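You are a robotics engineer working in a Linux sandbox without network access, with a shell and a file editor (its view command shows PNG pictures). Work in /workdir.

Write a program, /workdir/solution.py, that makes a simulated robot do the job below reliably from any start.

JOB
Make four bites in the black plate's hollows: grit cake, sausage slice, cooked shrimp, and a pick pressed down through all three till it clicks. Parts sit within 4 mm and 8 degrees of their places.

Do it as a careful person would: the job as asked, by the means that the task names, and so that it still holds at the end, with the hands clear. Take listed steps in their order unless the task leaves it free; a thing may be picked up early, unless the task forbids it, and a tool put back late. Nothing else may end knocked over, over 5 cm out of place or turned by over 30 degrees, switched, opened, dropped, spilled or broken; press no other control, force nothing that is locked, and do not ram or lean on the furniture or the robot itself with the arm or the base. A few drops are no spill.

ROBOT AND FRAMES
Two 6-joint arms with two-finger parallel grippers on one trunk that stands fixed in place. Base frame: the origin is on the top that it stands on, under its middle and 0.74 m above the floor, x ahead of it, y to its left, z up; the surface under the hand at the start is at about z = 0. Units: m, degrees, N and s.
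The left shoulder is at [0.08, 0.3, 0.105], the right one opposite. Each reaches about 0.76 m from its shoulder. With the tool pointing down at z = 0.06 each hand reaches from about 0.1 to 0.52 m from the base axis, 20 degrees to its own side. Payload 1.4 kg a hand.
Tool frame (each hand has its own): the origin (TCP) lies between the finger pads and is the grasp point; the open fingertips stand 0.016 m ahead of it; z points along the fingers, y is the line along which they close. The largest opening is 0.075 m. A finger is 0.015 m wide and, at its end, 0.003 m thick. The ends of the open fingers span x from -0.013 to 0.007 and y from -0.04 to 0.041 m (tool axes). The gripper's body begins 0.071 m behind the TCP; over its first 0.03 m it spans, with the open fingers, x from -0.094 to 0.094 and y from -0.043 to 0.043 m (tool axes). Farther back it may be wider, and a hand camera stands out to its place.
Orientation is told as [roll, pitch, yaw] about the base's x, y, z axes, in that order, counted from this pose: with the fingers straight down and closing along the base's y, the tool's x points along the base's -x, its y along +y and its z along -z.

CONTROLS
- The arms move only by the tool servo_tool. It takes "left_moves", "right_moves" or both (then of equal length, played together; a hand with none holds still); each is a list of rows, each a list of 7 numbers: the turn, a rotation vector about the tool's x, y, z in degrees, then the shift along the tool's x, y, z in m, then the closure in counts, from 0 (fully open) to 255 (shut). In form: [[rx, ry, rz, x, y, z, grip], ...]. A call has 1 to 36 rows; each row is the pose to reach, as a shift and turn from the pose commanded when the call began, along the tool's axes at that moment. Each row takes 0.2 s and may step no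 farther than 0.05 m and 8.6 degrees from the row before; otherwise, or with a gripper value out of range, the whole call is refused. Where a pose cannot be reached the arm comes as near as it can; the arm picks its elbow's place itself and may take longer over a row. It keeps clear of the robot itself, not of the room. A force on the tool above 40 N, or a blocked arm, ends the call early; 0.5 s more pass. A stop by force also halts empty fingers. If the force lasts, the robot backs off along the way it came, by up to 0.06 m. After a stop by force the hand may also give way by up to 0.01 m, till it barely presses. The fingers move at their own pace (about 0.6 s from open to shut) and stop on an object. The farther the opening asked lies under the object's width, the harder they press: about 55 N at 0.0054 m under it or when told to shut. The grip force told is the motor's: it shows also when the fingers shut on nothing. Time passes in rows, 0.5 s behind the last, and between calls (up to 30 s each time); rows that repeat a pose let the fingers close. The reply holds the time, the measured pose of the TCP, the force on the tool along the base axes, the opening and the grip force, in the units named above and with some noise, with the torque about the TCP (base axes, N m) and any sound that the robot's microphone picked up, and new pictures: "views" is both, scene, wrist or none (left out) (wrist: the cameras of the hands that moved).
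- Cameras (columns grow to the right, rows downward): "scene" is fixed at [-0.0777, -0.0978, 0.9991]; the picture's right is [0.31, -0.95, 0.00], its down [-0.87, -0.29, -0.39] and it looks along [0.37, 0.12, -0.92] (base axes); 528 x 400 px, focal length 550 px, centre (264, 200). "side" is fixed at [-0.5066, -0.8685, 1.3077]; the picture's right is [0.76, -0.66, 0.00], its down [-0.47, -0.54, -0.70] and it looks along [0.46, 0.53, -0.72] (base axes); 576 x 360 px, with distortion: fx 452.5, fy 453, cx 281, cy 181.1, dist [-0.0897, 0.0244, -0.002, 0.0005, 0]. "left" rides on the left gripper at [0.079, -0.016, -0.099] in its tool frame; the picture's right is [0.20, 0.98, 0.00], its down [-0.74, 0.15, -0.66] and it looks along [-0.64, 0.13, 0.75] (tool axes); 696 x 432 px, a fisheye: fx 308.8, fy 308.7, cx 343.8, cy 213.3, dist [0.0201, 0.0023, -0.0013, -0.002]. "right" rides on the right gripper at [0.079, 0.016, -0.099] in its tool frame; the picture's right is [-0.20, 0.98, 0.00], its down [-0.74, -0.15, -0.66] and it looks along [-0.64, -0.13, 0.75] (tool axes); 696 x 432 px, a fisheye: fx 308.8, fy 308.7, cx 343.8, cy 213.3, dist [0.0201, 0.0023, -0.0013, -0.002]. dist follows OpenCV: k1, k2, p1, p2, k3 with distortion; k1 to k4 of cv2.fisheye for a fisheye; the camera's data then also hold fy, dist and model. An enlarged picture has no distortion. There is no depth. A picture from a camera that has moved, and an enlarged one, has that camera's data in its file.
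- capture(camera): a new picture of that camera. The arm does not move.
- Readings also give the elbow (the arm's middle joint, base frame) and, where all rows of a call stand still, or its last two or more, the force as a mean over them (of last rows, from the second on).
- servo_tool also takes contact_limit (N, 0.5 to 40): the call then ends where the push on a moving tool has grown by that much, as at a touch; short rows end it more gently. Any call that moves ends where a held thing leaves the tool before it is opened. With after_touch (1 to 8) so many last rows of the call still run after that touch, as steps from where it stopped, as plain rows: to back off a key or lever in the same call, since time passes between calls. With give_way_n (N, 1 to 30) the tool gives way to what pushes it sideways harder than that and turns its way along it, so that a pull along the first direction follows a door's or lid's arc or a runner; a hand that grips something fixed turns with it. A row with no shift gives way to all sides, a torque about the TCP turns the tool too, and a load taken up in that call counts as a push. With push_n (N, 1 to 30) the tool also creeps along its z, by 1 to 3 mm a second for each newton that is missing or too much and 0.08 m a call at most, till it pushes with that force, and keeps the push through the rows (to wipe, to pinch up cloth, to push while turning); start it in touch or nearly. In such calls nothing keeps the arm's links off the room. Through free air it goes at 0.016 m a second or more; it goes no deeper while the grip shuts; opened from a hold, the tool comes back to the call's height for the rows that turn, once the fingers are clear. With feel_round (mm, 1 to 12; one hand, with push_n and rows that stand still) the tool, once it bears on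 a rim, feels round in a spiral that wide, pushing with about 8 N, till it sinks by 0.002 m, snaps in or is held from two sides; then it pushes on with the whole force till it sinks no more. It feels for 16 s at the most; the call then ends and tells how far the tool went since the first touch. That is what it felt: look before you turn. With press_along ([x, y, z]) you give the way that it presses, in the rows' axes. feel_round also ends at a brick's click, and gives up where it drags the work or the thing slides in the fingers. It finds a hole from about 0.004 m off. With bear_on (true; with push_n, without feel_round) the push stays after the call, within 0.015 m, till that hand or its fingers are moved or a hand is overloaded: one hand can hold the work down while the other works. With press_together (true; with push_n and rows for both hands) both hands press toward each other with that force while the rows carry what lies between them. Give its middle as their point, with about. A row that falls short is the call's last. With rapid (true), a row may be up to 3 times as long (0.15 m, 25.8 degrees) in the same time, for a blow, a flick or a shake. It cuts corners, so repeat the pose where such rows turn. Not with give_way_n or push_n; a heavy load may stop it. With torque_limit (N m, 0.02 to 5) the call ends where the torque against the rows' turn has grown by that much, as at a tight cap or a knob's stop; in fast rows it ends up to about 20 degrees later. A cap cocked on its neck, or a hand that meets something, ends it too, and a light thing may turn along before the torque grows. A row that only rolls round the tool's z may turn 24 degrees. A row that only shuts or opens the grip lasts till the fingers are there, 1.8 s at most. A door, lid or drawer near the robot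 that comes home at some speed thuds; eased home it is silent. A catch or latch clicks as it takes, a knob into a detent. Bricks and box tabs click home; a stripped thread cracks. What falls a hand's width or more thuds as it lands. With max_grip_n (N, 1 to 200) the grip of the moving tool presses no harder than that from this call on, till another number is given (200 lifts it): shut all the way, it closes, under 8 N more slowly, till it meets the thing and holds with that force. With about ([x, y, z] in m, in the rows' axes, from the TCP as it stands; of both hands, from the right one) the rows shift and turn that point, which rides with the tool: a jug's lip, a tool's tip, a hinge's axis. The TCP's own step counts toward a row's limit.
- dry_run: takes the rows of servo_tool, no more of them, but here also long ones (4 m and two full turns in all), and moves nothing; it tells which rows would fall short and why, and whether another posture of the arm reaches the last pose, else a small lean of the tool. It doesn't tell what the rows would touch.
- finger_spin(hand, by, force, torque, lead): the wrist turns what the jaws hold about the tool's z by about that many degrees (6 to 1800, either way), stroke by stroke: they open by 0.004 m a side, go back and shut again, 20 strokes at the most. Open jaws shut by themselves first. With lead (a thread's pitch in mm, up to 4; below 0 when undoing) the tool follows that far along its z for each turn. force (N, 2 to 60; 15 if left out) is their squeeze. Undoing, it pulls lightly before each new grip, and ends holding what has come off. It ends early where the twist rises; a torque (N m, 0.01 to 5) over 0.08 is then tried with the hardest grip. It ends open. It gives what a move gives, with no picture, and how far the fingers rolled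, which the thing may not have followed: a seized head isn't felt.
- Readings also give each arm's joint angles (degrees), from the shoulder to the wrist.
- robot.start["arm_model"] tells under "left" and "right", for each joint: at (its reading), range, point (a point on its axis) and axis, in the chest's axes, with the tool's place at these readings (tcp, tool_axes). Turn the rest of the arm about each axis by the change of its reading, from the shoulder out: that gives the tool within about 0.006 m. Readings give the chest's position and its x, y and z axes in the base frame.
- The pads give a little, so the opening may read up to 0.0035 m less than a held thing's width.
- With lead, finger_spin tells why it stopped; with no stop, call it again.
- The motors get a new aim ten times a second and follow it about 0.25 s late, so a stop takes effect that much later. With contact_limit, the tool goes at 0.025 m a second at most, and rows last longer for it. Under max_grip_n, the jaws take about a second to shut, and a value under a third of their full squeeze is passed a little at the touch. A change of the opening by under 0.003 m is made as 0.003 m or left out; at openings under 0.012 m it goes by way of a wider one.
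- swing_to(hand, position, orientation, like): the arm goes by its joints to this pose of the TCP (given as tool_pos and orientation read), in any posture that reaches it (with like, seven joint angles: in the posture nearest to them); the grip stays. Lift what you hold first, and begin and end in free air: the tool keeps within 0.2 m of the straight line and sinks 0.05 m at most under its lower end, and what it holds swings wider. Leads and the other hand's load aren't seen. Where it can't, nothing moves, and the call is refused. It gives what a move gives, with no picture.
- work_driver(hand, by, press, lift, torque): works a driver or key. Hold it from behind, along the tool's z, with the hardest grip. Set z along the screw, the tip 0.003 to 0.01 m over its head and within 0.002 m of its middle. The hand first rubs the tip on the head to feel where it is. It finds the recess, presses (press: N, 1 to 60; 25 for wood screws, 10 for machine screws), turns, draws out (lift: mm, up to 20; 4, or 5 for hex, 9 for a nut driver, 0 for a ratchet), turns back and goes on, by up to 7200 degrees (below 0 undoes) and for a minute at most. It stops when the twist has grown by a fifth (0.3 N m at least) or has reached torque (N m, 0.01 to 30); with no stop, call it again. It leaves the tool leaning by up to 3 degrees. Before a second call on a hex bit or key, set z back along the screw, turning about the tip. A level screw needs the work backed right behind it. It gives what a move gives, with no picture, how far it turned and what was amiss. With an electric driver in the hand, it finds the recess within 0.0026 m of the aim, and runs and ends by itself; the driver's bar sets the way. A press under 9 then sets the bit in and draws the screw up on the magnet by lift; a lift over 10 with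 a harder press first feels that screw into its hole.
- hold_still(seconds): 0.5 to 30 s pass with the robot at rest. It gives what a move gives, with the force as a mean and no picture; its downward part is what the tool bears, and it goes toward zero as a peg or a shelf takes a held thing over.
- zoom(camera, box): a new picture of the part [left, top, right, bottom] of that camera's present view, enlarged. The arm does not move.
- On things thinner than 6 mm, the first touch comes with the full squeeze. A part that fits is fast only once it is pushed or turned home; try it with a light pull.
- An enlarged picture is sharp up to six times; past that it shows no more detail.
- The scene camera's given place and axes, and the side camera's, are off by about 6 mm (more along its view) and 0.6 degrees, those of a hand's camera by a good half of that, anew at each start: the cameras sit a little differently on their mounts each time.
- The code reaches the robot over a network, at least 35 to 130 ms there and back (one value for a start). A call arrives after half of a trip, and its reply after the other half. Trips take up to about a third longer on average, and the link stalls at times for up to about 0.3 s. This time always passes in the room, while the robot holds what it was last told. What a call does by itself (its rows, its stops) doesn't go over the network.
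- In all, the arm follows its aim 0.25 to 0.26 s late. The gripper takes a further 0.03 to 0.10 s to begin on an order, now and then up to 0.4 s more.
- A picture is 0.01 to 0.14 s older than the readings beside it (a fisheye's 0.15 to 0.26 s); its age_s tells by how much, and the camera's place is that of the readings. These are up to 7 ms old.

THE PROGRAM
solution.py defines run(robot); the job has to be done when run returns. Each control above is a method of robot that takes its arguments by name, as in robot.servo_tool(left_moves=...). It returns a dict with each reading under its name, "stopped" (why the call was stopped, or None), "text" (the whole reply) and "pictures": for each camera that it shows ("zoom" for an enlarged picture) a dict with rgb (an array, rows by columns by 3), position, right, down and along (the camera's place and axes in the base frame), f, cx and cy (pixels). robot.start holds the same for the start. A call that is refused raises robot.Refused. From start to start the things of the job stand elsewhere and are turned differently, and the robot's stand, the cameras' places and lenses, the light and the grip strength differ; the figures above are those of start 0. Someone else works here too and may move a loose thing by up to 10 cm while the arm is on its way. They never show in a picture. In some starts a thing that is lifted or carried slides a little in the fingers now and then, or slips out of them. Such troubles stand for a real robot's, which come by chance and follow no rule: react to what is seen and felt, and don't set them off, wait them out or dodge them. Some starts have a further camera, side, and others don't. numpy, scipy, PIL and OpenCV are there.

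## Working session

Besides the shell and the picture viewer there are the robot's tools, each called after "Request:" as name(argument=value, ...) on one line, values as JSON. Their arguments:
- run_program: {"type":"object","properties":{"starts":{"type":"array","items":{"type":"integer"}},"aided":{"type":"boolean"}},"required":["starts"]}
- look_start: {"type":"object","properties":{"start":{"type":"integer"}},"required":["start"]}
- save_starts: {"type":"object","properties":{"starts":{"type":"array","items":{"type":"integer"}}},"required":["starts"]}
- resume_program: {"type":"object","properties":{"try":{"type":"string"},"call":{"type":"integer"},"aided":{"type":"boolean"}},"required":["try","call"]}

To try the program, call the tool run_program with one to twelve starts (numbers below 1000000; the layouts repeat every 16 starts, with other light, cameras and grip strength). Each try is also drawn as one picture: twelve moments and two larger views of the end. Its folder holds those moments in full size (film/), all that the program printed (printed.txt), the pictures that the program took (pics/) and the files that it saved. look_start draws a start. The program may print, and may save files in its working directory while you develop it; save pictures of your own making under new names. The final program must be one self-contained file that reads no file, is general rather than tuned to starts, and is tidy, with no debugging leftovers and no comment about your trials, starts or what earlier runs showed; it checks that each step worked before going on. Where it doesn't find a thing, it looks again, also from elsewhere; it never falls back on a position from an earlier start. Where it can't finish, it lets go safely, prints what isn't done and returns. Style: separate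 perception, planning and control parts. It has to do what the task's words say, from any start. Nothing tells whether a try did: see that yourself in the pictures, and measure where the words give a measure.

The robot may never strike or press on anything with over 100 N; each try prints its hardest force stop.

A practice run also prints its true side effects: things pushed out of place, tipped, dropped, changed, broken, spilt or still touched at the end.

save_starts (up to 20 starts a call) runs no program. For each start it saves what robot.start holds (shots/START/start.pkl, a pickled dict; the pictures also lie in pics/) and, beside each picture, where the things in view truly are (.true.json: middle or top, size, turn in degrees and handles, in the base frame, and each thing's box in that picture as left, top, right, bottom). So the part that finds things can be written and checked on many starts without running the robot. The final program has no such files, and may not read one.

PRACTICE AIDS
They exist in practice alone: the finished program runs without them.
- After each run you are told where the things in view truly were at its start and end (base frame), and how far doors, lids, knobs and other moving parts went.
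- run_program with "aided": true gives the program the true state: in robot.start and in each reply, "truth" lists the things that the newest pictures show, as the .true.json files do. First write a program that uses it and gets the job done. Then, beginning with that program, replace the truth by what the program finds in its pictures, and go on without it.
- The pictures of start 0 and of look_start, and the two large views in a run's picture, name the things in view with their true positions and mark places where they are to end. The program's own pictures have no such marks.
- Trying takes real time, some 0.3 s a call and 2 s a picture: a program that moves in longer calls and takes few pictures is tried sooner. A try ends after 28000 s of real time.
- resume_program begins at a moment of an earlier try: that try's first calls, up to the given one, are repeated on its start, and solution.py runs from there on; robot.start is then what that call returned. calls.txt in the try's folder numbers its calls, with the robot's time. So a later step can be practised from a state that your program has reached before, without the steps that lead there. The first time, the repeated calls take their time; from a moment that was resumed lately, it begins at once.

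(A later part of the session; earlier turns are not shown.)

Request:
run_program(starts=[2,3,5,6,7,8,9,10,11,13,14,15], aided=true)

```text
start 2: the program ran to its end; ended at 909 s after 633 calls; force stops 0; side effects: none; picture: runs/032_start2/film.png
truly, at the start (base frame, m): long stoneware plate middle [0.306, 0.217, 0.006], turned 85.0 degrees; grit cake middle [0.326, 0.456, 0.01], turned -145.0 degrees; sausage slice middle [0.413, 0.502, 0.005], turned 13.0 degrees; cooked shrimp middle [0.441, 0.272, 0.011], turned -74.0 degrees; grit cake middle [0.108, 0.49, 0.01], turned -94.0 degrees; sausage slice middle [0.501, 0.574, 0.005], turned 38.0 degrees; cooked shrimp middle [0.45, 0.194, 0.011], turned 16.0 degrees; grit cake middle [0.162, 0.168, 0.01], turned 36.0 degrees; sausage slice middle [0.16, 0.247, 0.005], turned 80.0 degrees; cooked shrimp middle [0.458, 0.118, 0.011], turned 131.0 degrees; grit cake middle [0.159, 0.343, 0.01], turned 119.0 degrees; sausage slice middle [0.249, -0.028, 0.005], turned 10.0 degrees; cooked shrimp middle [0.466, 0.04, 0.011], turned -154.0 degrees; bamboo pick middle [0.381, -0.082, 0.044], turned -89.0 degrees; bamboo pick middle [0.427, -0.081, 0.044], turned -89.0 degrees; bamboo pick middle [0.473, -0.08, 0.044], turned -89.0 degrees
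truly, at the end (base frame, m): long stoneware plate middle [0.306, 0.217, 0.006], turned 85.0 degrees; grit cake middle [0.297, 0.099, 0.017], turned 123.0 degrees; sausage slice middle [0.314, 0.335, 0.032], turned 17.0 degrees; cooked shrimp middle [0.302, 0.178, 0.044], turned 23.0 degrees; grit cake middle [0.307, 0.257, 0.017], turned 59.0 degrees; sausage slice middle [0.301, 0.178, 0.032], turned -29.0 degrees; cooked shrimp middle [0.307, 0.256, 0.044], turned 24.0 degrees; grit cake middle [0.301, 0.178, 0.017], turned 89.0 degrees; sausage slice middle [0.306, 0.256, 0.032], turned -46.0 degrees; cooked shrimp middle [0.315, 0.334, 0.044], turned 24.0 degrees; grit cake middle [0.314, 0.335, 0.017], turned 41.0 degrees; sausage slice middle [0.297, 0.098, 0.032], turned 15.0 degrees; cooked shrimp middle [0.299, 0.099, 0.044], turned 26.0 degrees; bamboo pick middle [0.307, 0.257, 0.05], turned -76.0 degrees; bamboo pick middle [0.314, 0.335, 0.05], turned -14.0 degrees; bamboo pick middle [0.297, 0.099, 0.05], turned -54.0 degrees
  !! 319 431.4 servo_tool ['heard: snap'] None
Setback: a sausage slice is no longer where it was.
  !! 550 776.2 servo_tool ['heard: snap'] None
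  !! 582 829.6 servo_tool ['heard: snap'] None
  !! 621 892.6 servo_tool ['heard: snap'] None
Bite 1: done.
Bite 2: done.
Bite 3: done.
Bite 4: done.
calls 633 clock 907.0 real 1353 cpu 63

start 3: the program ran to its end; ended at 334 s after 373 calls; force stops 0; side effects: none; picture: runs/032_start3/film.png
truly, at the start (base frame, m): long stoneware plate middle [0.197, 0.023, 0.006], turned -87.0 degrees; grit cake middle [0.339, 0.359, 0.01], turned 1.0 degrees; sausage slice middle [0.496, 0.322, 0.005], turned 147.0 degrees; cooked shrimp middle [0.329, 0.157, 0.011], turned -72.0 degrees; grit cake middle [0.189, 0.343, 0.01], turned -121.0 degrees; sausage slice middle [0.187, 0.238, 0.005], turned -35.0 degrees; cooked shrimp middle [0.341, 0.08, 0.011], turned 18.0 degrees; grit cake middle [0.068, 0.135, 0.01], turned -108.0 degrees; sausage slice middle [0.086, 0.049, 0.005], turned -150.0 degrees; cooked shrimp middle [0.35, 0.004, 0.011], turned 133.0 degrees; grit cake middle [0.317, 0.462, 0.01], turned 35.0 degrees; sausage slice middle [0.007, -0.095, 0.005], turned 85.0 degrees; cooked shrimp middle [0.36, -0.074, 0.011], turned -152.0 degrees; bamboo pick middle [0.229, -0.247, 0.044], turned -68.0 degrees; bamboo pick middle [0.272, -0.229, 0.044], turned -68.0 degrees; bamboo pick middle [0.315, -0.212, 0.044], turned -68.0 degrees
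truly, at the end (base frame, m): long stoneware plate middle [0.197, 0.023, 0.006], turned -87.0 degrees; grit cake middle [0.204, -0.093, 0.017], turned -86.0 degrees; sausage slice middle [0.496, 0.322, 0.005], turned 147.0 degrees; cooked shrimp middle [0.329, 0.157, 0.011], turned -72.0 degrees; grit cake middle [0.19, 0.139, 0.017], turned 111.0 degrees; sausage slice middle [0.187, 0.238, 0.005], turned -35.0 degrees; cooked shrimp middle [0.341, 0.08, 0.011], turned 18.0 degrees; grit cake middle [0.018, 0.128, 0.01], turned -108.0 degrees; sausage slice middle [0.086, 0.049, 0.005], turned -150.0 degrees; cooked shrimp middle [0.35, 0.004, 0.011], turned 133.0 degrees; grit cake middle [0.199, -0.015, 0.017], turned -2.0 degrees; sausage slice middle [0.007, -0.095, 0.005], turned 85.0 degrees; cooked shrimp middle [0.36, -0.074, 0.011], turned -152.0 degrees; bamboo pick middle [0.229, -0.247, 0.044], turned -68.0 degrees; bamboo pick middle [0.272, -0.229, 0.044], turned -68.0 degrees; bamboo pick middle [0.315, -0.212, 0.044], turned -68.0 degrees
Setback: a grit cake is no longer where it was.
Setback: a grit cake lies out of reach.
Setback: a grit cake lies out of reach.
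Setback: a grit cake lies out of reach.
Setback: a grit cake lies out of reach.
Setback: a grit cake lies out of reach.
Setback: a grit cake lies out of reach.
Setback: a grit cake lies out of reach.
Bite 1: not done, it lacks: grit cake, sausage slice, shrimp, pick.
Bite 2: not done, it lacks: grit cake, sausage slice, shrimp, pick.
Bite 3: not done, it lacks: sausage slice, shrimp, pick.
Bite 4: not done, it lacks: sausage slice, shrimp, pick.
calls 373 clock 294.2 real 622 cpu 90

start 5: the program ran to its end; ended at 1074 s after 842 calls; force stops 0; side effects: bite cake3 broken; picture: runs/032_start5/film.png
truly, at the start (base frame, m): long stoneware plate middle [0.312, 0.075, 0.006], turned -94.0 degrees; grit cake middle [0.478, 0.521, 0.01], turned 174.0 degrees; sausage slice middle [0.158, 0.228, 0.005], turned -21.0 degrees; cooked shrimp middle [0.438, 0.217, 0.011], turned -80.0 degrees; grit cake middle [0.301, 0.412, 0.01], turned 65.0 degrees; sausage slice middle [0.486, 0.404, 0.005], turned 121.0 degrees; cooked shrimp middle [0.438, 0.14, 0.011], turned 10.0 degrees; grit cake middle [0.398, 0.388, 0.01], turned -44.0 degrees; sausage slice middle [0.202, -0.014, 0.005], turned 130.0 degrees; cooked shrimp middle [0.437, 0.063, 0.011], turned 125.0 degrees; grit cake middle [0.192, 0.356, 0.01], turned 161.0 degrees; sausage slice middle [0.543, -0.212, 0.005], turned -157.0 degrees; cooked shrimp middle [0.436, -0.016, 0.011], turned -160.0 degrees; bamboo pick middle [0.331, -0.147, 0.044], turned -106.0 degrees; bamboo pick middle [0.375, -0.16, 0.044], turned -106.0 degrees; bamboo pick middle [0.419, -0.173, 0.044], turned -106.0 degrees
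truly, at the end (base frame, m): long stoneware plate middle [0.312, 0.075, 0.006], turned -94.0 degrees; grit cake middle [0.318, 0.192, 0.017], turned 114.0 degrees; sausage slice middle [0.158, 0.228, 0.005], turned -21.0 degrees; cooked shrimp middle [0.438, 0.217, 0.011], turned -80.0 degrees; grit cake middle [0.309, 0.037, 0.017], turned 5.0 degrees; sausage slice middle [0.486, 0.404, 0.005], turned 121.0 degrees; cooked shrimp middle [0.438, 0.14, 0.011], turned 10.0 degrees; grit cake middle [0.305, -0.042, 0.017], turned -139.0 degrees; sausage slice middle [0.202, -0.014, 0.005], turned 130.0 degrees; cooked shrimp middle [0.437, 0.063, 0.011], turned 125.0 degrees; grit cake middle [0.314, 0.111, 0.017], turned -85.0 degrees; sausage slice middle [0.543, -0.212, 0.005], turned -157.0 degrees; cooked shrimp middle [0.436, -0.016, 0.011], turned -160.0 degrees; bamboo pick middle [0.331, -0.147, 0.044], turned -106.0 degrees; bamboo pick middle [0.375, -0.16, 0.044], turned -106.0 degrees; bamboo pick middle [0.419, -0.173, 0.044], turned -106.0 degrees
Setback: the fingers did not close on a grit cake.
  !! 264 348.9 servo_tool [] stopped in row 7 (right hand): the held thing left the tool; the commanded pose is now the measured one
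Setback: the right arm stopped: stopped in row 7 (right hand): the held thing left the tool; the commanded pose is now the measured one.
  !! 395 543.2 servo_tool [] stopped in row 7 (left hand): the held thing left the tool; the commanded pose is now the measured one
Setback: the left arm stopped: stopped in row 7 (left hand): the held thing left the tool; the commanded pose is now the measured one.
Setback: no grit cake is to be found.
Setback: no grit cake is to be found.
Setback: no grit cake is to be found.
Setback: no grit cake is to be found.
Setback: no grit cake is to be found.
Bite 1: not done, it lacks: sausage slice, shrimp, pick.
Bite 2: not done, it lacks: grit cake, sausage slice, shrimp, pick.
Bite 3: not done, it lacks: sausage slice, shrimp, pick.
Bite 4: not done, it lacks: sausage slice, shrimp, pick.
calls 842 clock 1074.0 real 1527 cpu 242

start 6: the program ran to its end; ended at 769 s after 514 calls; force stops 0; side effects: none; picture: runs/032_start6/film.png
truly, at the start (base frame, m): long stoneware plate middle [0.323, 0.121, 0.006], turned -87.0 degrees; grit cake middle [0.352, 0.468, 0.01], turned -82.0 degrees; sausage slice middle [0.211, 0.14, 0.005], turned 175.0 degrees; cooked shrimp middle [0.446, 0.221, 0.011], turned -76.0 degrees; grit cake middle [0.513, 0.355, 0.01], turned 136.0 degrees; sausage slice middle [0.427, 0.53, 0.005], turned 27.0 degrees; cooked shrimp middle [0.452, 0.143, 0.011], turned 14.0 degrees; grit cake middle [0.181, 0.289, 0.01], turned 118.0 degrees; sausage slice middle [0.171, 0.039, 0.005], turned -54.0 degrees; cooked shrimp middle [0.457, 0.067, 0.011], turned 129.0 degrees; grit cake middle [0.393, 0.385, 0.01], turned 123.0 degrees; sausage slice middle [0.161, -0.149, 0.005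], turned -114.0 degrees; cooked shrimp middle [0.462, -0.011, 0.011], turned -156.0 degrees; bamboo pick middle [0.305, -0.151, 0.044], turned -75.0 degrees; bamboo pick middle [0.349, -0.139, 0.044], turned -75.0 degrees; bamboo pick middle [0.393, -0.127, 0.044], turned -75.0 degrees
truly, at the end (base frame, m): long stoneware plate middle [0.323, 0.121, 0.006], turned -87.0 degrees; grit cake middle [0.321, 0.16, 0.017], turned -134.0 degrees; sausage slice middle [0.322, 0.16, 0.032], turned -173.0 degrees; cooked shrimp middle [0.318, 0.238, 0.044], turned 32.0 degrees; grit cake middle [0.325, 0.08, 0.017], turned 122.0 degrees; sausage slice middle [0.325, 0.08, 0.032], turned -22.0 degrees; cooked shrimp middle [0.325, 0.079, 0.044], turned 30.0 degrees; grit cake middle [0.318, 0.238, 0.017], turned 100.0 degrees; sausage slice middle [0.318, 0.238, 0.032], turned 19.0 degrees; cooked shrimp middle [0.327, 0.0, 0.044], turned 32.0 degrees; grit cake middle [0.327, 0.002, 0.017], turned 65.0 degrees; sausage slice middle [0.328, 0.003, 0.032], turned -113.0 degrees; cooked shrimp middle [0.323, 0.16, 0.044], turned 32.0 degrees; bamboo pick middle [0.321, 0.16, 0.05], turned -43.0 degrees; bamboo pick middle [0.318, 0.238, 0.05], turned -6.0 degrees; bamboo pick middle [0.327, 0.002, 0.05], turned -53.0 degrees
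  !! 250 354.9 servo_tool ['heard: snap'] None
  !! 447 670.2 servo_tool ['heard: snap'] None
  !! 475 714.5 servo_tool ['heard: snap'] None
  !! 502 753.2 servo_tool ['heard: snap'] None
Bite 1: done.
Bite 2: done.
Bite 3: done.
Bite 4: done.
calls 514 clock 767.4 real 1124 cpu 46

start 7: the program ran to its end; ended at 768 s after 486 calls; force stops 0; side effects: none; picture: runs/032_start7/film.png
truly, at the start (base frame, m): long stoneware plate middle [0.322, 0.063, 0.006], turned -89.0 degrees; grit cake middle [0.151, -0.035, 0.01], turned -152.0 degrees; sausage slice middle [0.528, 0.365, 0.005], turned 17.0 degrees; cooked shrimp middle [0.481, 0.205, 0.011], turned -81.0 degrees; grit cake middle [0.306, 0.277, 0.01], turned 116.0 degrees; sausage slice middle [0.196, 0.311, 0.005], turned 53.0 degrees; cooked shrimp middle [0.48, 0.127, 0.011], turned 9.0 degrees; grit cake middle [0.341, 0.39, 0.01], turned -118.0 degrees; sausage slice middle [0.42, -0.279, 0.005], turned -79.0 degrees; cooked shrimp middle [0.479, 0.05, 0.011], turned 124.0 degrees; grit cake middle [0.19, 0.057, 0.01], turned 135.0 degrees; sausage slice middle [0.233, -0.092, 0.005], turned -77.0 degrees; cooked shrimp middle [0.476, -0.028, 0.011], turned -161.0 degrees; bamboo pick middle [0.36, -0.173, 0.044], turned -104.0 degrees; bamboo pick middle [0.405, -0.185, 0.044], turned -104.0 degrees; bamboo pick middle [0.449, -0.196, 0.044], turned -104.0 degrees
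truly, at the end (base frame, m): long stoneware plate middle [0.322, 0.063, 0.006], turned -89.0 degrees; grit cake middle [0.322, -0.056, 0.017], turned 176.0 degrees; sausage slice middle [0.321, 0.023, 0.032], turned -34.0 degrees; cooked shrimp middle [0.32, 0.022, 0.044], turned 29.0 degrees; grit cake middle [0.319, 0.18, 0.017], turned 96.0 degrees; sausage slice middle [0.319, 0.18, 0.032], turned -89.0 degrees; cooked shrimp middle [0.32, 0.18, 0.044], turned 30.0 degrees; grit cake middle [0.32, 0.103, 0.017], turned -169.0 degrees; sausage slice middle [0.322, -0.057, 0.032], turned -61.0 degrees; cooked shrimp middle [0.321, 0.102, 0.044], turned 30.0 degrees; grit cake middle [0.32, 0.023, 0.017], turned 115.0 degrees; sausage slice middle [0.32, 0.103, 0.032], turned -48.0 degrees; cooked shrimp middle [0.324, -0.056, 0.044], turned 29.0 degrees; bamboo pick middle [0.319, 0.18, 0.05], turned -37.0 degrees; bamboo pick middle [0.32, 0.103, 0.05], turned -109.0 degrees; bamboo pick middle [0.322, -0.056, 0.05], turned 17.0 degrees
  !! 235 356.9 servo_tool ['heard: snap'] None
  !! 419 659.7 servo_tool ['heard: snap'] None
  !! 444 697.1 servo_tool ['heard: snap'] None
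  !! 474 753.1 servo_tool ['heard: snap'] None
Bite 1: done.
Bite 2: done.
Bite 3: done.
Bite 4: done.
calls 486 clock 765.7 real 1114 cpu 34

start 8: the program ran to its end; ended at 737 s after 536 calls; force stops 0; side effects: none; picture: runs/032_start8/film.png
truly, at the start (base frame, m): long stoneware plate middle [0.27, 0.046, 0.006], turned -91.0 degrees; grit cake middle [0.179, 0.139, 0.01], turned -91.0 degrees; sausage slice middle [0.107, 0.18, 0.005], turned -83.0 degrees; cooked shrimp middle [0.414, 0.187, 0.011], turned -76.0 degrees; grit cake middle [0.385, 0.37, 0.01], turned -55.0 degrees; sausage slice middle [0.53, 0.321, 0.005], turned -72.0 degrees; cooked shrimp middle [0.42, 0.109, 0.011], turned 14.0 degrees; grit cake middle [0.308, 0.275, 0.01], turned 75.0 degrees; sausage slice middle [0.322, -0.314, 0.005], turned -175.0 degrees; cooked shrimp middle [0.424, 0.033, 0.011], turned 129.0 degrees; grit cake middle [0.222, 0.263, 0.01], turned 120.0 degrees; sausage slice middle [0.11, 0.059, 0.005], turned 126.0 degrees; cooked shrimp middle [0.428, -0.046, 0.011], turned -156.0 degrees; bamboo pick middle [0.272, -0.162, 0.044], turned -99.0 degrees; bamboo pick middle [0.317, -0.169, 0.044], turned -99.0 degrees; bamboo pick middle [0.362, -0.176, 0.044], turned -99.0 degrees
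truly, at the end (base frame, m): long stoneware plate middle [0.27, 0.046, 0.006], turned -91.0 degrees; grit cake middle [0.267, -0.073, 0.017], turned -45.0 degrees; sausage slice middle [0.269, 0.006, 0.032], turned -96.0 degrees; cooked shrimp middle [0.272, 0.085, 0.044], turned 28.0 degrees; grit cake middle [0.269, 0.085, 0.017], turned -118.0 degrees; sausage slice middle [0.27, 0.085, 0.032], turned 164.0 degrees; cooked shrimp middle [0.272, 0.163, 0.044], turned 28.0 degrees; grit cake middle [0.268, 0.006, 0.017], turned 22.0 degrees; sausage slice middle [0.268, -0.073, 0.032], turned -129.0 degrees; cooked shrimp middle [0.267, -0.073, 0.044], turned 27.0 degrees; grit cake middle [0.272, 0.163, 0.017], turned 87.0 degrees; sausage slice middle [0.273, 0.164, 0.032], turned 153.0 degrees; cooked shrimp middle [0.269, 0.005, 0.044], turned 27.0 degrees; bamboo pick middle [0.272, 0.163, 0.05], turned -72.0 degrees; bamboo pick middle [0.268, 0.006, 0.05], turned -75.0 degrees; bamboo pick middle [0.267, -0.073, 0.05], turned -73.0 degrees
  !! 284 347.2 servo_tool ['heard: snap'] None
  !! 469 644.7 servo_tool ['heard: snap'] None
  !! 497 683.4 servo_tool ['heard: snap'] None
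  !! 524 721.3 servo_tool ['heard: snap'] None
Bite 1: done.
Bite 2: done.
Bite 3: done.
Bite 4: done.
calls 536 clock 735.3 real 1173 cpu 47

start 9: the program ran to its end; ended at 870 s after 542 calls; force stops 0; side effects: none; picture: runs/032_start9/film.png
truly, at the start (base frame, m): long stoneware plate middle [0.315, 0.142, 0.006], turned -93.0 degrees; grit cake middle [0.268, 0.388, 0.01], turned 85.0 degrees; sausage slice middle [0.413, 0.363, 0.005], turned -118.0 degrees; cooked shrimp middle [0.429, 0.212, 0.011], turned -76.0 degrees; grit cake middle [0.319, 0.482, 0.01], turned -4.0 degrees; sausage slice middle [0.602, 0.391, 0.005], turned 36.0 degrees; cooked shrimp middle [0.435, 0.134, 0.011], turned 14.0 degrees; grit cake middle [0.129, 0.176, 0.01], turned 35.0 degrees; sausage slice middle [0.214, 0.035, 0.005], turned 49.0 degrees; cooked shrimp middle [0.44, 0.058, 0.011], turned 129.0 degrees; grit cake middle [0.214, 0.483, 0.01], turned 110.0 degrees; sausage slice middle [0.458, -0.263, 0.005], turned -138.0 degrees; cooked shrimp middle [0.444, -0.021, 0.011], turned -156.0 degrees; bamboo pick middle [0.266, -0.138, 0.044], turned -81.0 degrees; bamboo pick middle [0.311, -0.131, 0.044], turned -81.0 degrees; bamboo pick middle [0.357, -0.124, 0.044], turned -81.0 degrees
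truly, at the end (base frame, m): long stoneware plate middle [0.315, 0.142, 0.006], turned -93.0 degrees; grit cake middle [0.308, 0.024, 0.017], turned 21.0 degrees; sausage slice middle [0.319, 0.259, 0.032], turned -144.0 degrees; cooked shrimp middle [0.321, 0.259, 0.044], turned 27.0 degrees; grit cake middle [0.315, 0.182, 0.017], turned -61.0 degrees; sausage slice middle [0.315, 0.104, 0.032], turned 51.0 degrees; cooked shrimp middle [0.315, 0.103, 0.044], turned 26.0 degrees; grit cake middle [0.319, 0.26, 0.017], turned 51.0 degrees; sausage slice middle [0.315, 0.181, 0.032], turned 75.0 degrees; cooked shrimp middle [0.309, 0.023, 0.044], turned 26.0 degrees; grit cake middle [0.315, 0.103, 0.017], turned 26.0 degrees; sausage slice middle [0.308, 0.023, 0.032], turned -102.0 degrees; cooked shrimp middle [0.317, 0.181, 0.044], turned 26.0 degrees; bamboo pick middle [0.319, 0.26, 0.05], turned -13.0 degrees; bamboo pick middle [0.315, 0.182, 0.05], turned -42.0 degrees; bamboo pick middle [0.315, 0.103, 0.05], turned -54.0 degrees
  !! 234 348.0 servo_tool ['heard: snap'] None
  !! 469 754.3 servo_tool ['heard: snap'] None
  !! 498 802.9 servo_tool ['heard: snap'] None
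  !! 530 853.8 servo_tool ['heard: snap'] None
Bite 1: done.
Bite 2: done.
Bite 3: done.
Bite 4: done.
calls 542 clock 867.9 real 1232 cpu 36

start 10: the program ran to its end; ended at 1264 s after 903 calls; force stops 0; side effects: none; picture: runs/032_start10/film.png
truly, at the start (base frame, m): long stoneware plate middle [0.312, 0.102, 0.006], turned -91.0 degrees; grit cake middle [0.12, 0.061, 0.01], turned -157.0 degrees; sausage slice middle [0.499, 0.37, 0.005], turned 165.0 degrees; cooked shrimp middle [0.435, 0.238, 0.011], turned -72.0 degrees; grit cake middle [0.608, 0.382, 0.01], turned -63.0 degrees; sausage slice middle [0.373, 0.441, 0.005], turned 173.0 degrees; cooked shrimp middle [0.448, 0.161, 0.011], turned 18.0 degrees; grit cake middle [0.207, 0.198, 0.01], turned -53.0 degrees; sausage slice middle [0.137, -0.172, 0.005], turned 26.0 degrees; cooked shrimp middle [0.458, 0.085, 0.011], turned 133.0 degrees; grit cake middle [0.305, 0.363, 0.01], turned -21.0 degrees; sausage slice middle [0.182, -0.04, 0.005], turned 154.0 degrees; cooked shrimp middle [0.469, 0.008, 0.011], turned -152.0 degrees; bamboo pick middle [0.36, -0.175, 0.044], turned -79.0 degrees; bamboo pick middle [0.405, -0.166, 0.044], turned -79.0 degrees; bamboo pick middle [0.45, -0.157, 0.044], turned -79.0 degrees
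truly, at the end (base frame, m): long stoneware plate middle [0.312, 0.102, 0.006], turned -91.0 degrees; grit cake middle [0.311, 0.062, 0.017], turned 172.0 degrees; sausage slice middle [0.316, 0.217, 0.032], turned 154.0 degrees; cooked shrimp middle [0.313, 0.207, 0.044], turned 20.0 degrees; grit cake middle [0.312, -0.016, 0.017], turned -74.0 degrees; sausage slice middle [0.373, 0.441, 0.005], turned 173.0 degrees; cooked shrimp middle [0.445, 0.16, 0.011], turned 6.0 degrees; grit cake middle [0.313, 0.14, 0.017], turned -77.0 degrees; sausage slice middle [0.137, -0.172, 0.005], turned 26.0 degrees; cooked shrimp middle [0.459, 0.085, 0.011], turned 133.0 degrees; grit cake middle [0.315, 0.219, 0.017], turned -33.0 degrees; sausage slice middle [0.182, -0.04, 0.005], turned 154.0 degrees; cooked shrimp middle [0.169, 0.168, 0.007], turned -115.0 degrees; bamboo pick middle [0.36, -0.175, 0.044], turned -79.0 degrees; bamboo pick middle [0.405, -0.166, 0.044], turned -79.0 degrees; bamboo pick middle [0.45, -0.157, 0.044], turned -79.0 degrees
  !! 215 324.6 servo_tool [] stopped in row 4 (left hand): the held thing left the tool; the commanded pose is now the measured one
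Setback: the left arm stopped: stopped in row 4 (left hand): the held thing left the tool; the commanded pose is now the measured one.
Setback: the fingers did not get round a shrimp.
  !! 387 562.0 servo_tool [] stopped in row 3 (left hand): the held thing left the tool; the commanded pose is now the measured one
Setback: the left arm stopped: stopped in row 3 (left hand): the held thing left the tool; the commanded pose is now the measured one.
Setback: the sausage slice of bite 1 is not to be seen.
Setback: the fingers did not get round a shrimp.
Setback: the sausage slice of bite 1 is not to be seen.
Setback: the sausage slice of bite 1 is not to be seen.
Setback: the sausage slice of bite 1 is not to be seen.
Bite 1: not done, it lacks: shrimp, pick.
Bite 2: not done, it lacks: sausage slice, shrimp, pick.
Bite 3: not done, it lacks: sausage slice, shrimp, pick.
Bite 4: not done, it lacks: sausage slice, shrimp, pick.
calls 903 clock 1263.8 real 1697 cpu 278

start 11: the program ran to its end; ended at 661 s after 670 calls; force stops 0; side effects: none; picture: runs/032_start11/film.png
truly, at the start (base frame, m): long stoneware plate middle [0.297, -0.121, 0.006], turned -91.0 degrees; grit cake middle [0.072, 0.121, 0.01], turned 5.0 degrees; sausage slice middle [0.257, 0.2, 0.005], turned 128.0 degrees; cooked shrimp middle [0.474, 0.054, 0.011], turned -89.0 degrees; grit cake middle [0.465, 0.225, 0.01], turned -17.0 degrees; sausage slice middle [0.363, 0.315, 0.005], turned -137.0 degrees; cooked shrimp middle [0.462, -0.023, 0.011], turned 1.0 degrees; grit cake middle [0.188, -0.139, 0.01], turned -38.0 degrees; sausage slice middle [0.132, -0.38, 0.005], turned 30.0 degrees; cooked shrimp middle [0.449, -0.099, 0.011], turned 116.0 degrees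; grit cake middle [0.169, 0.206, 0.01], turned 176.0 degrees; sausage slice middle [0.43, -0.505, 0.005], turned 161.0 degrees; cooked shrimp middle [0.435, -0.176, 0.011], turned -169.0 degrees; bamboo pick middle [0.243, -0.406, 0.044], turned -88.0 degrees; bamboo pick middle [0.289, -0.404, 0.044], turned -88.0 degrees; bamboo pick middle [0.335, -0.403, 0.044], turned -88.0 degrees
truly, at the end (base frame, m): long stoneware plate middle [0.297, -0.121, 0.006], turned -91.0 degrees; grit cake middle [0.298, -0.083, 0.017], turned 2.0 degrees; sausage slice middle [0.298, -0.082, 0.032], turned 91.0 degrees; cooked shrimp middle [0.3, -0.005, 0.044], turned 28.0 degrees; grit cake middle [0.296, -0.161, 0.017], turned -70.0 degrees; sausage slice middle [0.3, -0.006, 0.032], turned -148.0 degrees; cooked shrimp middle [0.462, -0.023, 0.011], turned 1.0 degrees; grit cake middle [0.296, -0.238, 0.017], turned -69.0 degrees; sausage slice middle [0.132, -0.38, 0.005], turned 30.0 degrees; cooked shrimp middle [0.449, -0.099, 0.011], turned 116.0 degrees; grit cake middle [0.299, -0.006, 0.017], turned 119.0 degrees; sausage slice middle [0.296, -0.161, 0.032], turned -141.0 degrees; cooked shrimp middle [0.435, -0.176, 0.011], turned -169.0 degrees; bamboo pick middle [0.243, -0.406, 0.044], turned -88.0 degrees; bamboo pick middle [0.299, -0.006, 0.05], turned -8.0 degrees; bamboo pick middle [0.335, -0.403, 0.044], turned -88.0 degrees
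  !! 261 372.3 servo_tool ['heard: snap'] None
Setback: a sausage slice lies out of reach.
Setback: a sausage slice lies out of reach.
Setback: a sausage slice lies out of reach.
Setback: a sausage slice lies out of reach.
Setback: a sausage slice lies out of reach.
Setback: a sausage slice lies out of reach.
Setback: a sausage slice lies out of reach.
Bite 1: done.
Bite 2: not done, it lacks: shrimp, pick.
Bite 3: not done, it lacks: shrimp, pick.
Bite 4: not done, it lacks: sausage slice, shrimp, pick.
calls 670 clock 619.0 real 1035 cpu 87

start 13: the program ran to its end; ended at 817 s after 567 calls; force stops 0; side effects: bite shrimp0 broken; picture: runs/032_start13/film.png
truly, at the start (base frame, m): long stoneware plate middle [0.291, -0.115, 0.006], turned -86.0 degrees; grit cake middle [0.2, 0.246, 0.01], turned -44.0 degrees; sausage slice middle [0.308, 0.132, 0.005], turned 93.0 degrees; cooked shrimp middle [0.445, 0.098, 0.011], turned -76.0 degrees; grit cake middle [0.111, 0.131, 0.01], turned -89.0 degrees; sausage slice middle [0.409, 0.255, 0.005], turned 70.0 degrees; cooked shrimp middle [0.452, 0.02, 0.011], turned 14.0 degrees; grit cake middle [0.202, 0.147, 0.01], turned 37.0 degrees; sausage slice middle [0.235, -0.38, 0.005], turned -64.0 degrees; cooked shrimp middle [0.457, -0.057, 0.011], turned 129.0 degrees; grit cake middle [0.481, 0.328, 0.01], turned 83.0 degrees; sausage slice middle [0.176, -0.067, 0.005], turned 162.0 degrees; cooked shrimp middle [0.462, -0.135, 0.011], turned -156.0 degrees; bamboo pick middle [0.349, -0.361, 0.044], turned -118.0 degrees; bamboo pick middle [0.39, -0.383, 0.044], turned -118.0 degrees; bamboo pick middle [0.431, -0.404, 0.044], turned -118.0 degrees
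truly, at the end (base frame, m): long stoneware plate middle [0.291, -0.115, 0.006], turned -86.0 degrees; grit cake middle [0.282, 0.002, 0.017], turned -160.0 degrees; sausage slice middle [0.289, -0.077, 0.032], turned 66.0 degrees; cooked shrimp middle [0.153, 0.033, 0.007], turned -20.0 degrees; grit cake middle [0.288, -0.077, 0.017], turned -105.0 degrees; sausage slice middle [0.283, 0.002, 0.032], turned 51.0 degrees; cooked shrimp middle [0.288, -0.076, 0.044], turned 33.0 degrees; grit cake middle [0.298, -0.231, 0.017], turned 29.0 degrees; sausage slice middle [0.298, -0.231, 0.032], turned 9.0 degrees; cooked shrimp middle [0.298, -0.232, 0.044], turned 33.0 degrees; grit cake middle [0.294, -0.154, 0.017], turned -65.0 degrees; sausage slice middle [0.294, -0.153, 0.032], turned 130.0 degrees; cooked shrimp middle [0.283, 0.002, 0.044], turned 33.0 degrees; bamboo pick middle [0.349, -0.362, 0.044], turned -118.0 degrees; bamboo pick middle [0.282, 0.002, 0.05], turned -57.0 degrees; bamboo pick middle [0.431, -0.405, 0.044], turned -118.0 degrees
  !! 265 408.8 servo_tool ['heard: snap'] None
Setback: a shrimp lies out of reach.
Setback: a shrimp lies out of reach.
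Setback: a shrimp lies out of reach.
Setback: a shrimp lies out of reach.
Setback: a shrimp lies out of reach.
Setback: a shrimp lies out of reach.
Setback: a shrimp lies out of reach.
Setback: a shrimp lies out of reach.
Bite 1: done.
Bite 2: not done, it lacks: pick.
Bite 3: not done, it lacks: shrimp, pick.
Bite 4: not done, it lacks: pick.
calls 567 clock 777.8 real 1193 cpu 71

start 14: the program ran to its end; ended at 756 s after 475 calls; force stops 0; side effects: none; picture: runs/032_start14/film.png
truly, at the start (base frame, m): long stoneware plate middle [0.333, 0.044, 0.006], turned -89.0 degrees; grit cake middle [0.072, 0.133, 0.01], turned 27.0 degrees; sausage slice middle [0.564, 0.268, 0.005], turned -180.0 degrees; cooked shrimp middle [0.472, 0.151, 0.011], turned -81.0 degrees; grit cake middle [0.47, 0.261, 0.01], turned 6.0 degrees; sausage slice middle [0.392, 0.323, 0.005], turned -116.0 degrees; cooked shrimp middle [0.472, 0.073, 0.011], turned 9.0 degrees; grit cake middle [0.2, 0.104, 0.01], turned 173.0 degrees; sausage slice middle [0.057, -0.119, 0.005], turned 37.0 degrees; cooked shrimp middle [0.47, -0.004, 0.011], turned 124.0 degrees; grit cake middle [0.288, 0.294, 0.01], turned -16.0 degrees; sausage slice middle [0.37, -0.352, 0.005], turned 8.0 degrees; cooked shrimp middle [0.467, -0.082, 0.011], turned -161.0 degrees; bamboo pick middle [0.252, -0.161, 0.044], turned -98.0 degrees; bamboo pick middle [0.298, -0.168, 0.044], turned -98.0 degrees; bamboo pick middle [0.343, -0.175, 0.044], turned -98.0 degrees
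truly, at the end (base frame, m): long stoneware plate middle [0.333, 0.044, 0.006], turned -89.0 degrees; grit cake middle [0.332, 0.003, 0.017], turned 18.0 degrees; sausage slice middle [0.333, 0.082, 0.032], turned 180.0 degrees; cooked shrimp middle [0.333, 0.081, 0.044], turned 30.0 degrees; grit cake middle [0.332, 0.082, 0.017], turned -26.0 degrees; sausage slice middle [0.33, 0.162, 0.032], turned -146.0 degrees; cooked shrimp middle [0.33, 0.163, 0.044], turned 30.0 degrees; grit cake middle [0.332, -0.074, 0.017], turned 152.0 degrees; sausage slice middle [0.331, -0.074, 0.032], turned 75.0 degrees; cooked shrimp middle [0.331, -0.074, 0.044], turned 29.0 degrees; grit cake middle [0.33, 0.162, 0.017], turned -46.0 degrees; sausage slice middle [0.333, 0.003, 0.032], turned 69.0 degrees; cooked shrimp middle [0.333, 0.003, 0.044], turned 30.0 degrees; bamboo pick middle [0.33, 0.162, 0.05], turned -58.0 degrees; bamboo pick middle [0.332, -0.074, 0.05], turned -92.0 degrees; bamboo pick middle [0.332, 0.003, 0.05], turned -68.0 degrees
  !! 233 356.9 servo_tool ['heard: snap'] None
  !! 408 656.4 servo_tool ['heard: snap'] None
  !! 437 700.6 servo_tool ['heard: snap'] None
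  !! 463 739.6 servo_tool ['heard: snap'] None
Bite 1: done.
Bite 2: done.
Bite 3: done.
Bite 4: done.
calls 475 clock 753.7 real 1090 cpu 35

start 15: the program ran to its end; ended at 1050 s after 937 calls; force stops 0; side effects: none; picture: runs/032_start15/film.png
truly, at the start (base frame, m): long stoneware plate middle [0.205, 0.079, 0.006], turned -84.0 degrees; grit cake middle [0.065, 0.465, 0.01], turned -43.0 degrees; sausage slice middle [-0.029, 0.32, 0.005], turned -78.0 degrees; cooked shrimp middle [0.367, 0.249, 0.011], turned -85.0 degrees; grit cake middle [0.238, 0.444, 0.01], turned -86.0 degrees; sausage slice middle [0.563, 0.392, 0.005], turned -164.0 degrees; cooked shrimp middle [0.361, 0.171, 0.011], turned 5.0 degrees; grit cake middle [0.298, 0.357, 0.01], turned 32.0 degrees; sausage slice middle [0.073, 0.116, 0.005], turned -66.0 degrees; cooked shrimp middle [0.354, 0.095, 0.011], turned 120.0 degrees; grit cake middle [0.354, 0.528, 0.01], turned -81.0 degrees; sausage slice middle [0.209, -0.22, 0.005], turned 180.0 degrees; cooked shrimp middle [0.346, 0.017, 0.011], turned -165.0 degrees; bamboo pick middle [0.314, -0.183, 0.044], turned -81.0 degrees; bamboo pick middle [0.36, -0.175, 0.044], turned -81.0 degrees; bamboo pick middle [0.405, -0.168, 0.044], turned -81.0 degrees
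truly, at the end (base frame, m): long stoneware plate middle [0.205, 0.079, 0.006], turned -84.0 degrees; grit cake middle [0.209, 0.038, 0.017], turned 143.0 degrees; sausage slice middle [0.209, 0.038, 0.032], turned 118.0 degrees; cooked shrimp middle [0.216, -0.038, 0.044], turned 35.0 degrees; grit cake middle [0.216, -0.038, 0.017], turned -180.0 degrees; sausage slice middle [0.201, 0.116, 0.032], turned -102.0 degrees; cooked shrimp middle [0.19, 0.196, 0.044], turned 37.0 degrees; grit cake middle [0.201, 0.116, 0.017], turned 5.0 degrees; sausage slice middle [0.189, 0.196, 0.032], turned -137.0 degrees; cooked shrimp middle [0.201, 0.118, 0.044], turned 34.0 degrees; grit cake middle [0.19, 0.196, 0.017], turned -42.0 degrees; sausage slice middle [0.217, -0.038, 0.032], turned 161.0 degrees; cooked shrimp middle [0.21, 0.039, 0.044], turned 36.0 degrees; bamboo pick middle [0.19, 0.196, 0.05], turned -25.0 degrees; bamboo pick middle [0.216, -0.038, 0.05], turned -44.0 degrees; bamboo pick middle [0.209, 0.038, 0.05], turned -44.0 degrees
  !! 412 442.7 servo_tool ['heard: snap'] None
Setback: the fingers did not close on a sausage slice.
Setback: a sausage slice is no longer where it was.
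  !! 868 952.5 servo_tool ['heard: snap'] None
  !! 899 999.0 servo_tool ['heard: snap'] None
  !! 925 1035.2 servo_tool ['heard: snap'] None
Bite 1: done.
Bite 2: done.
Bite 3: done.
Bite 4: done.
calls 937 clock 1048.1 real 1682 cpu 111
```

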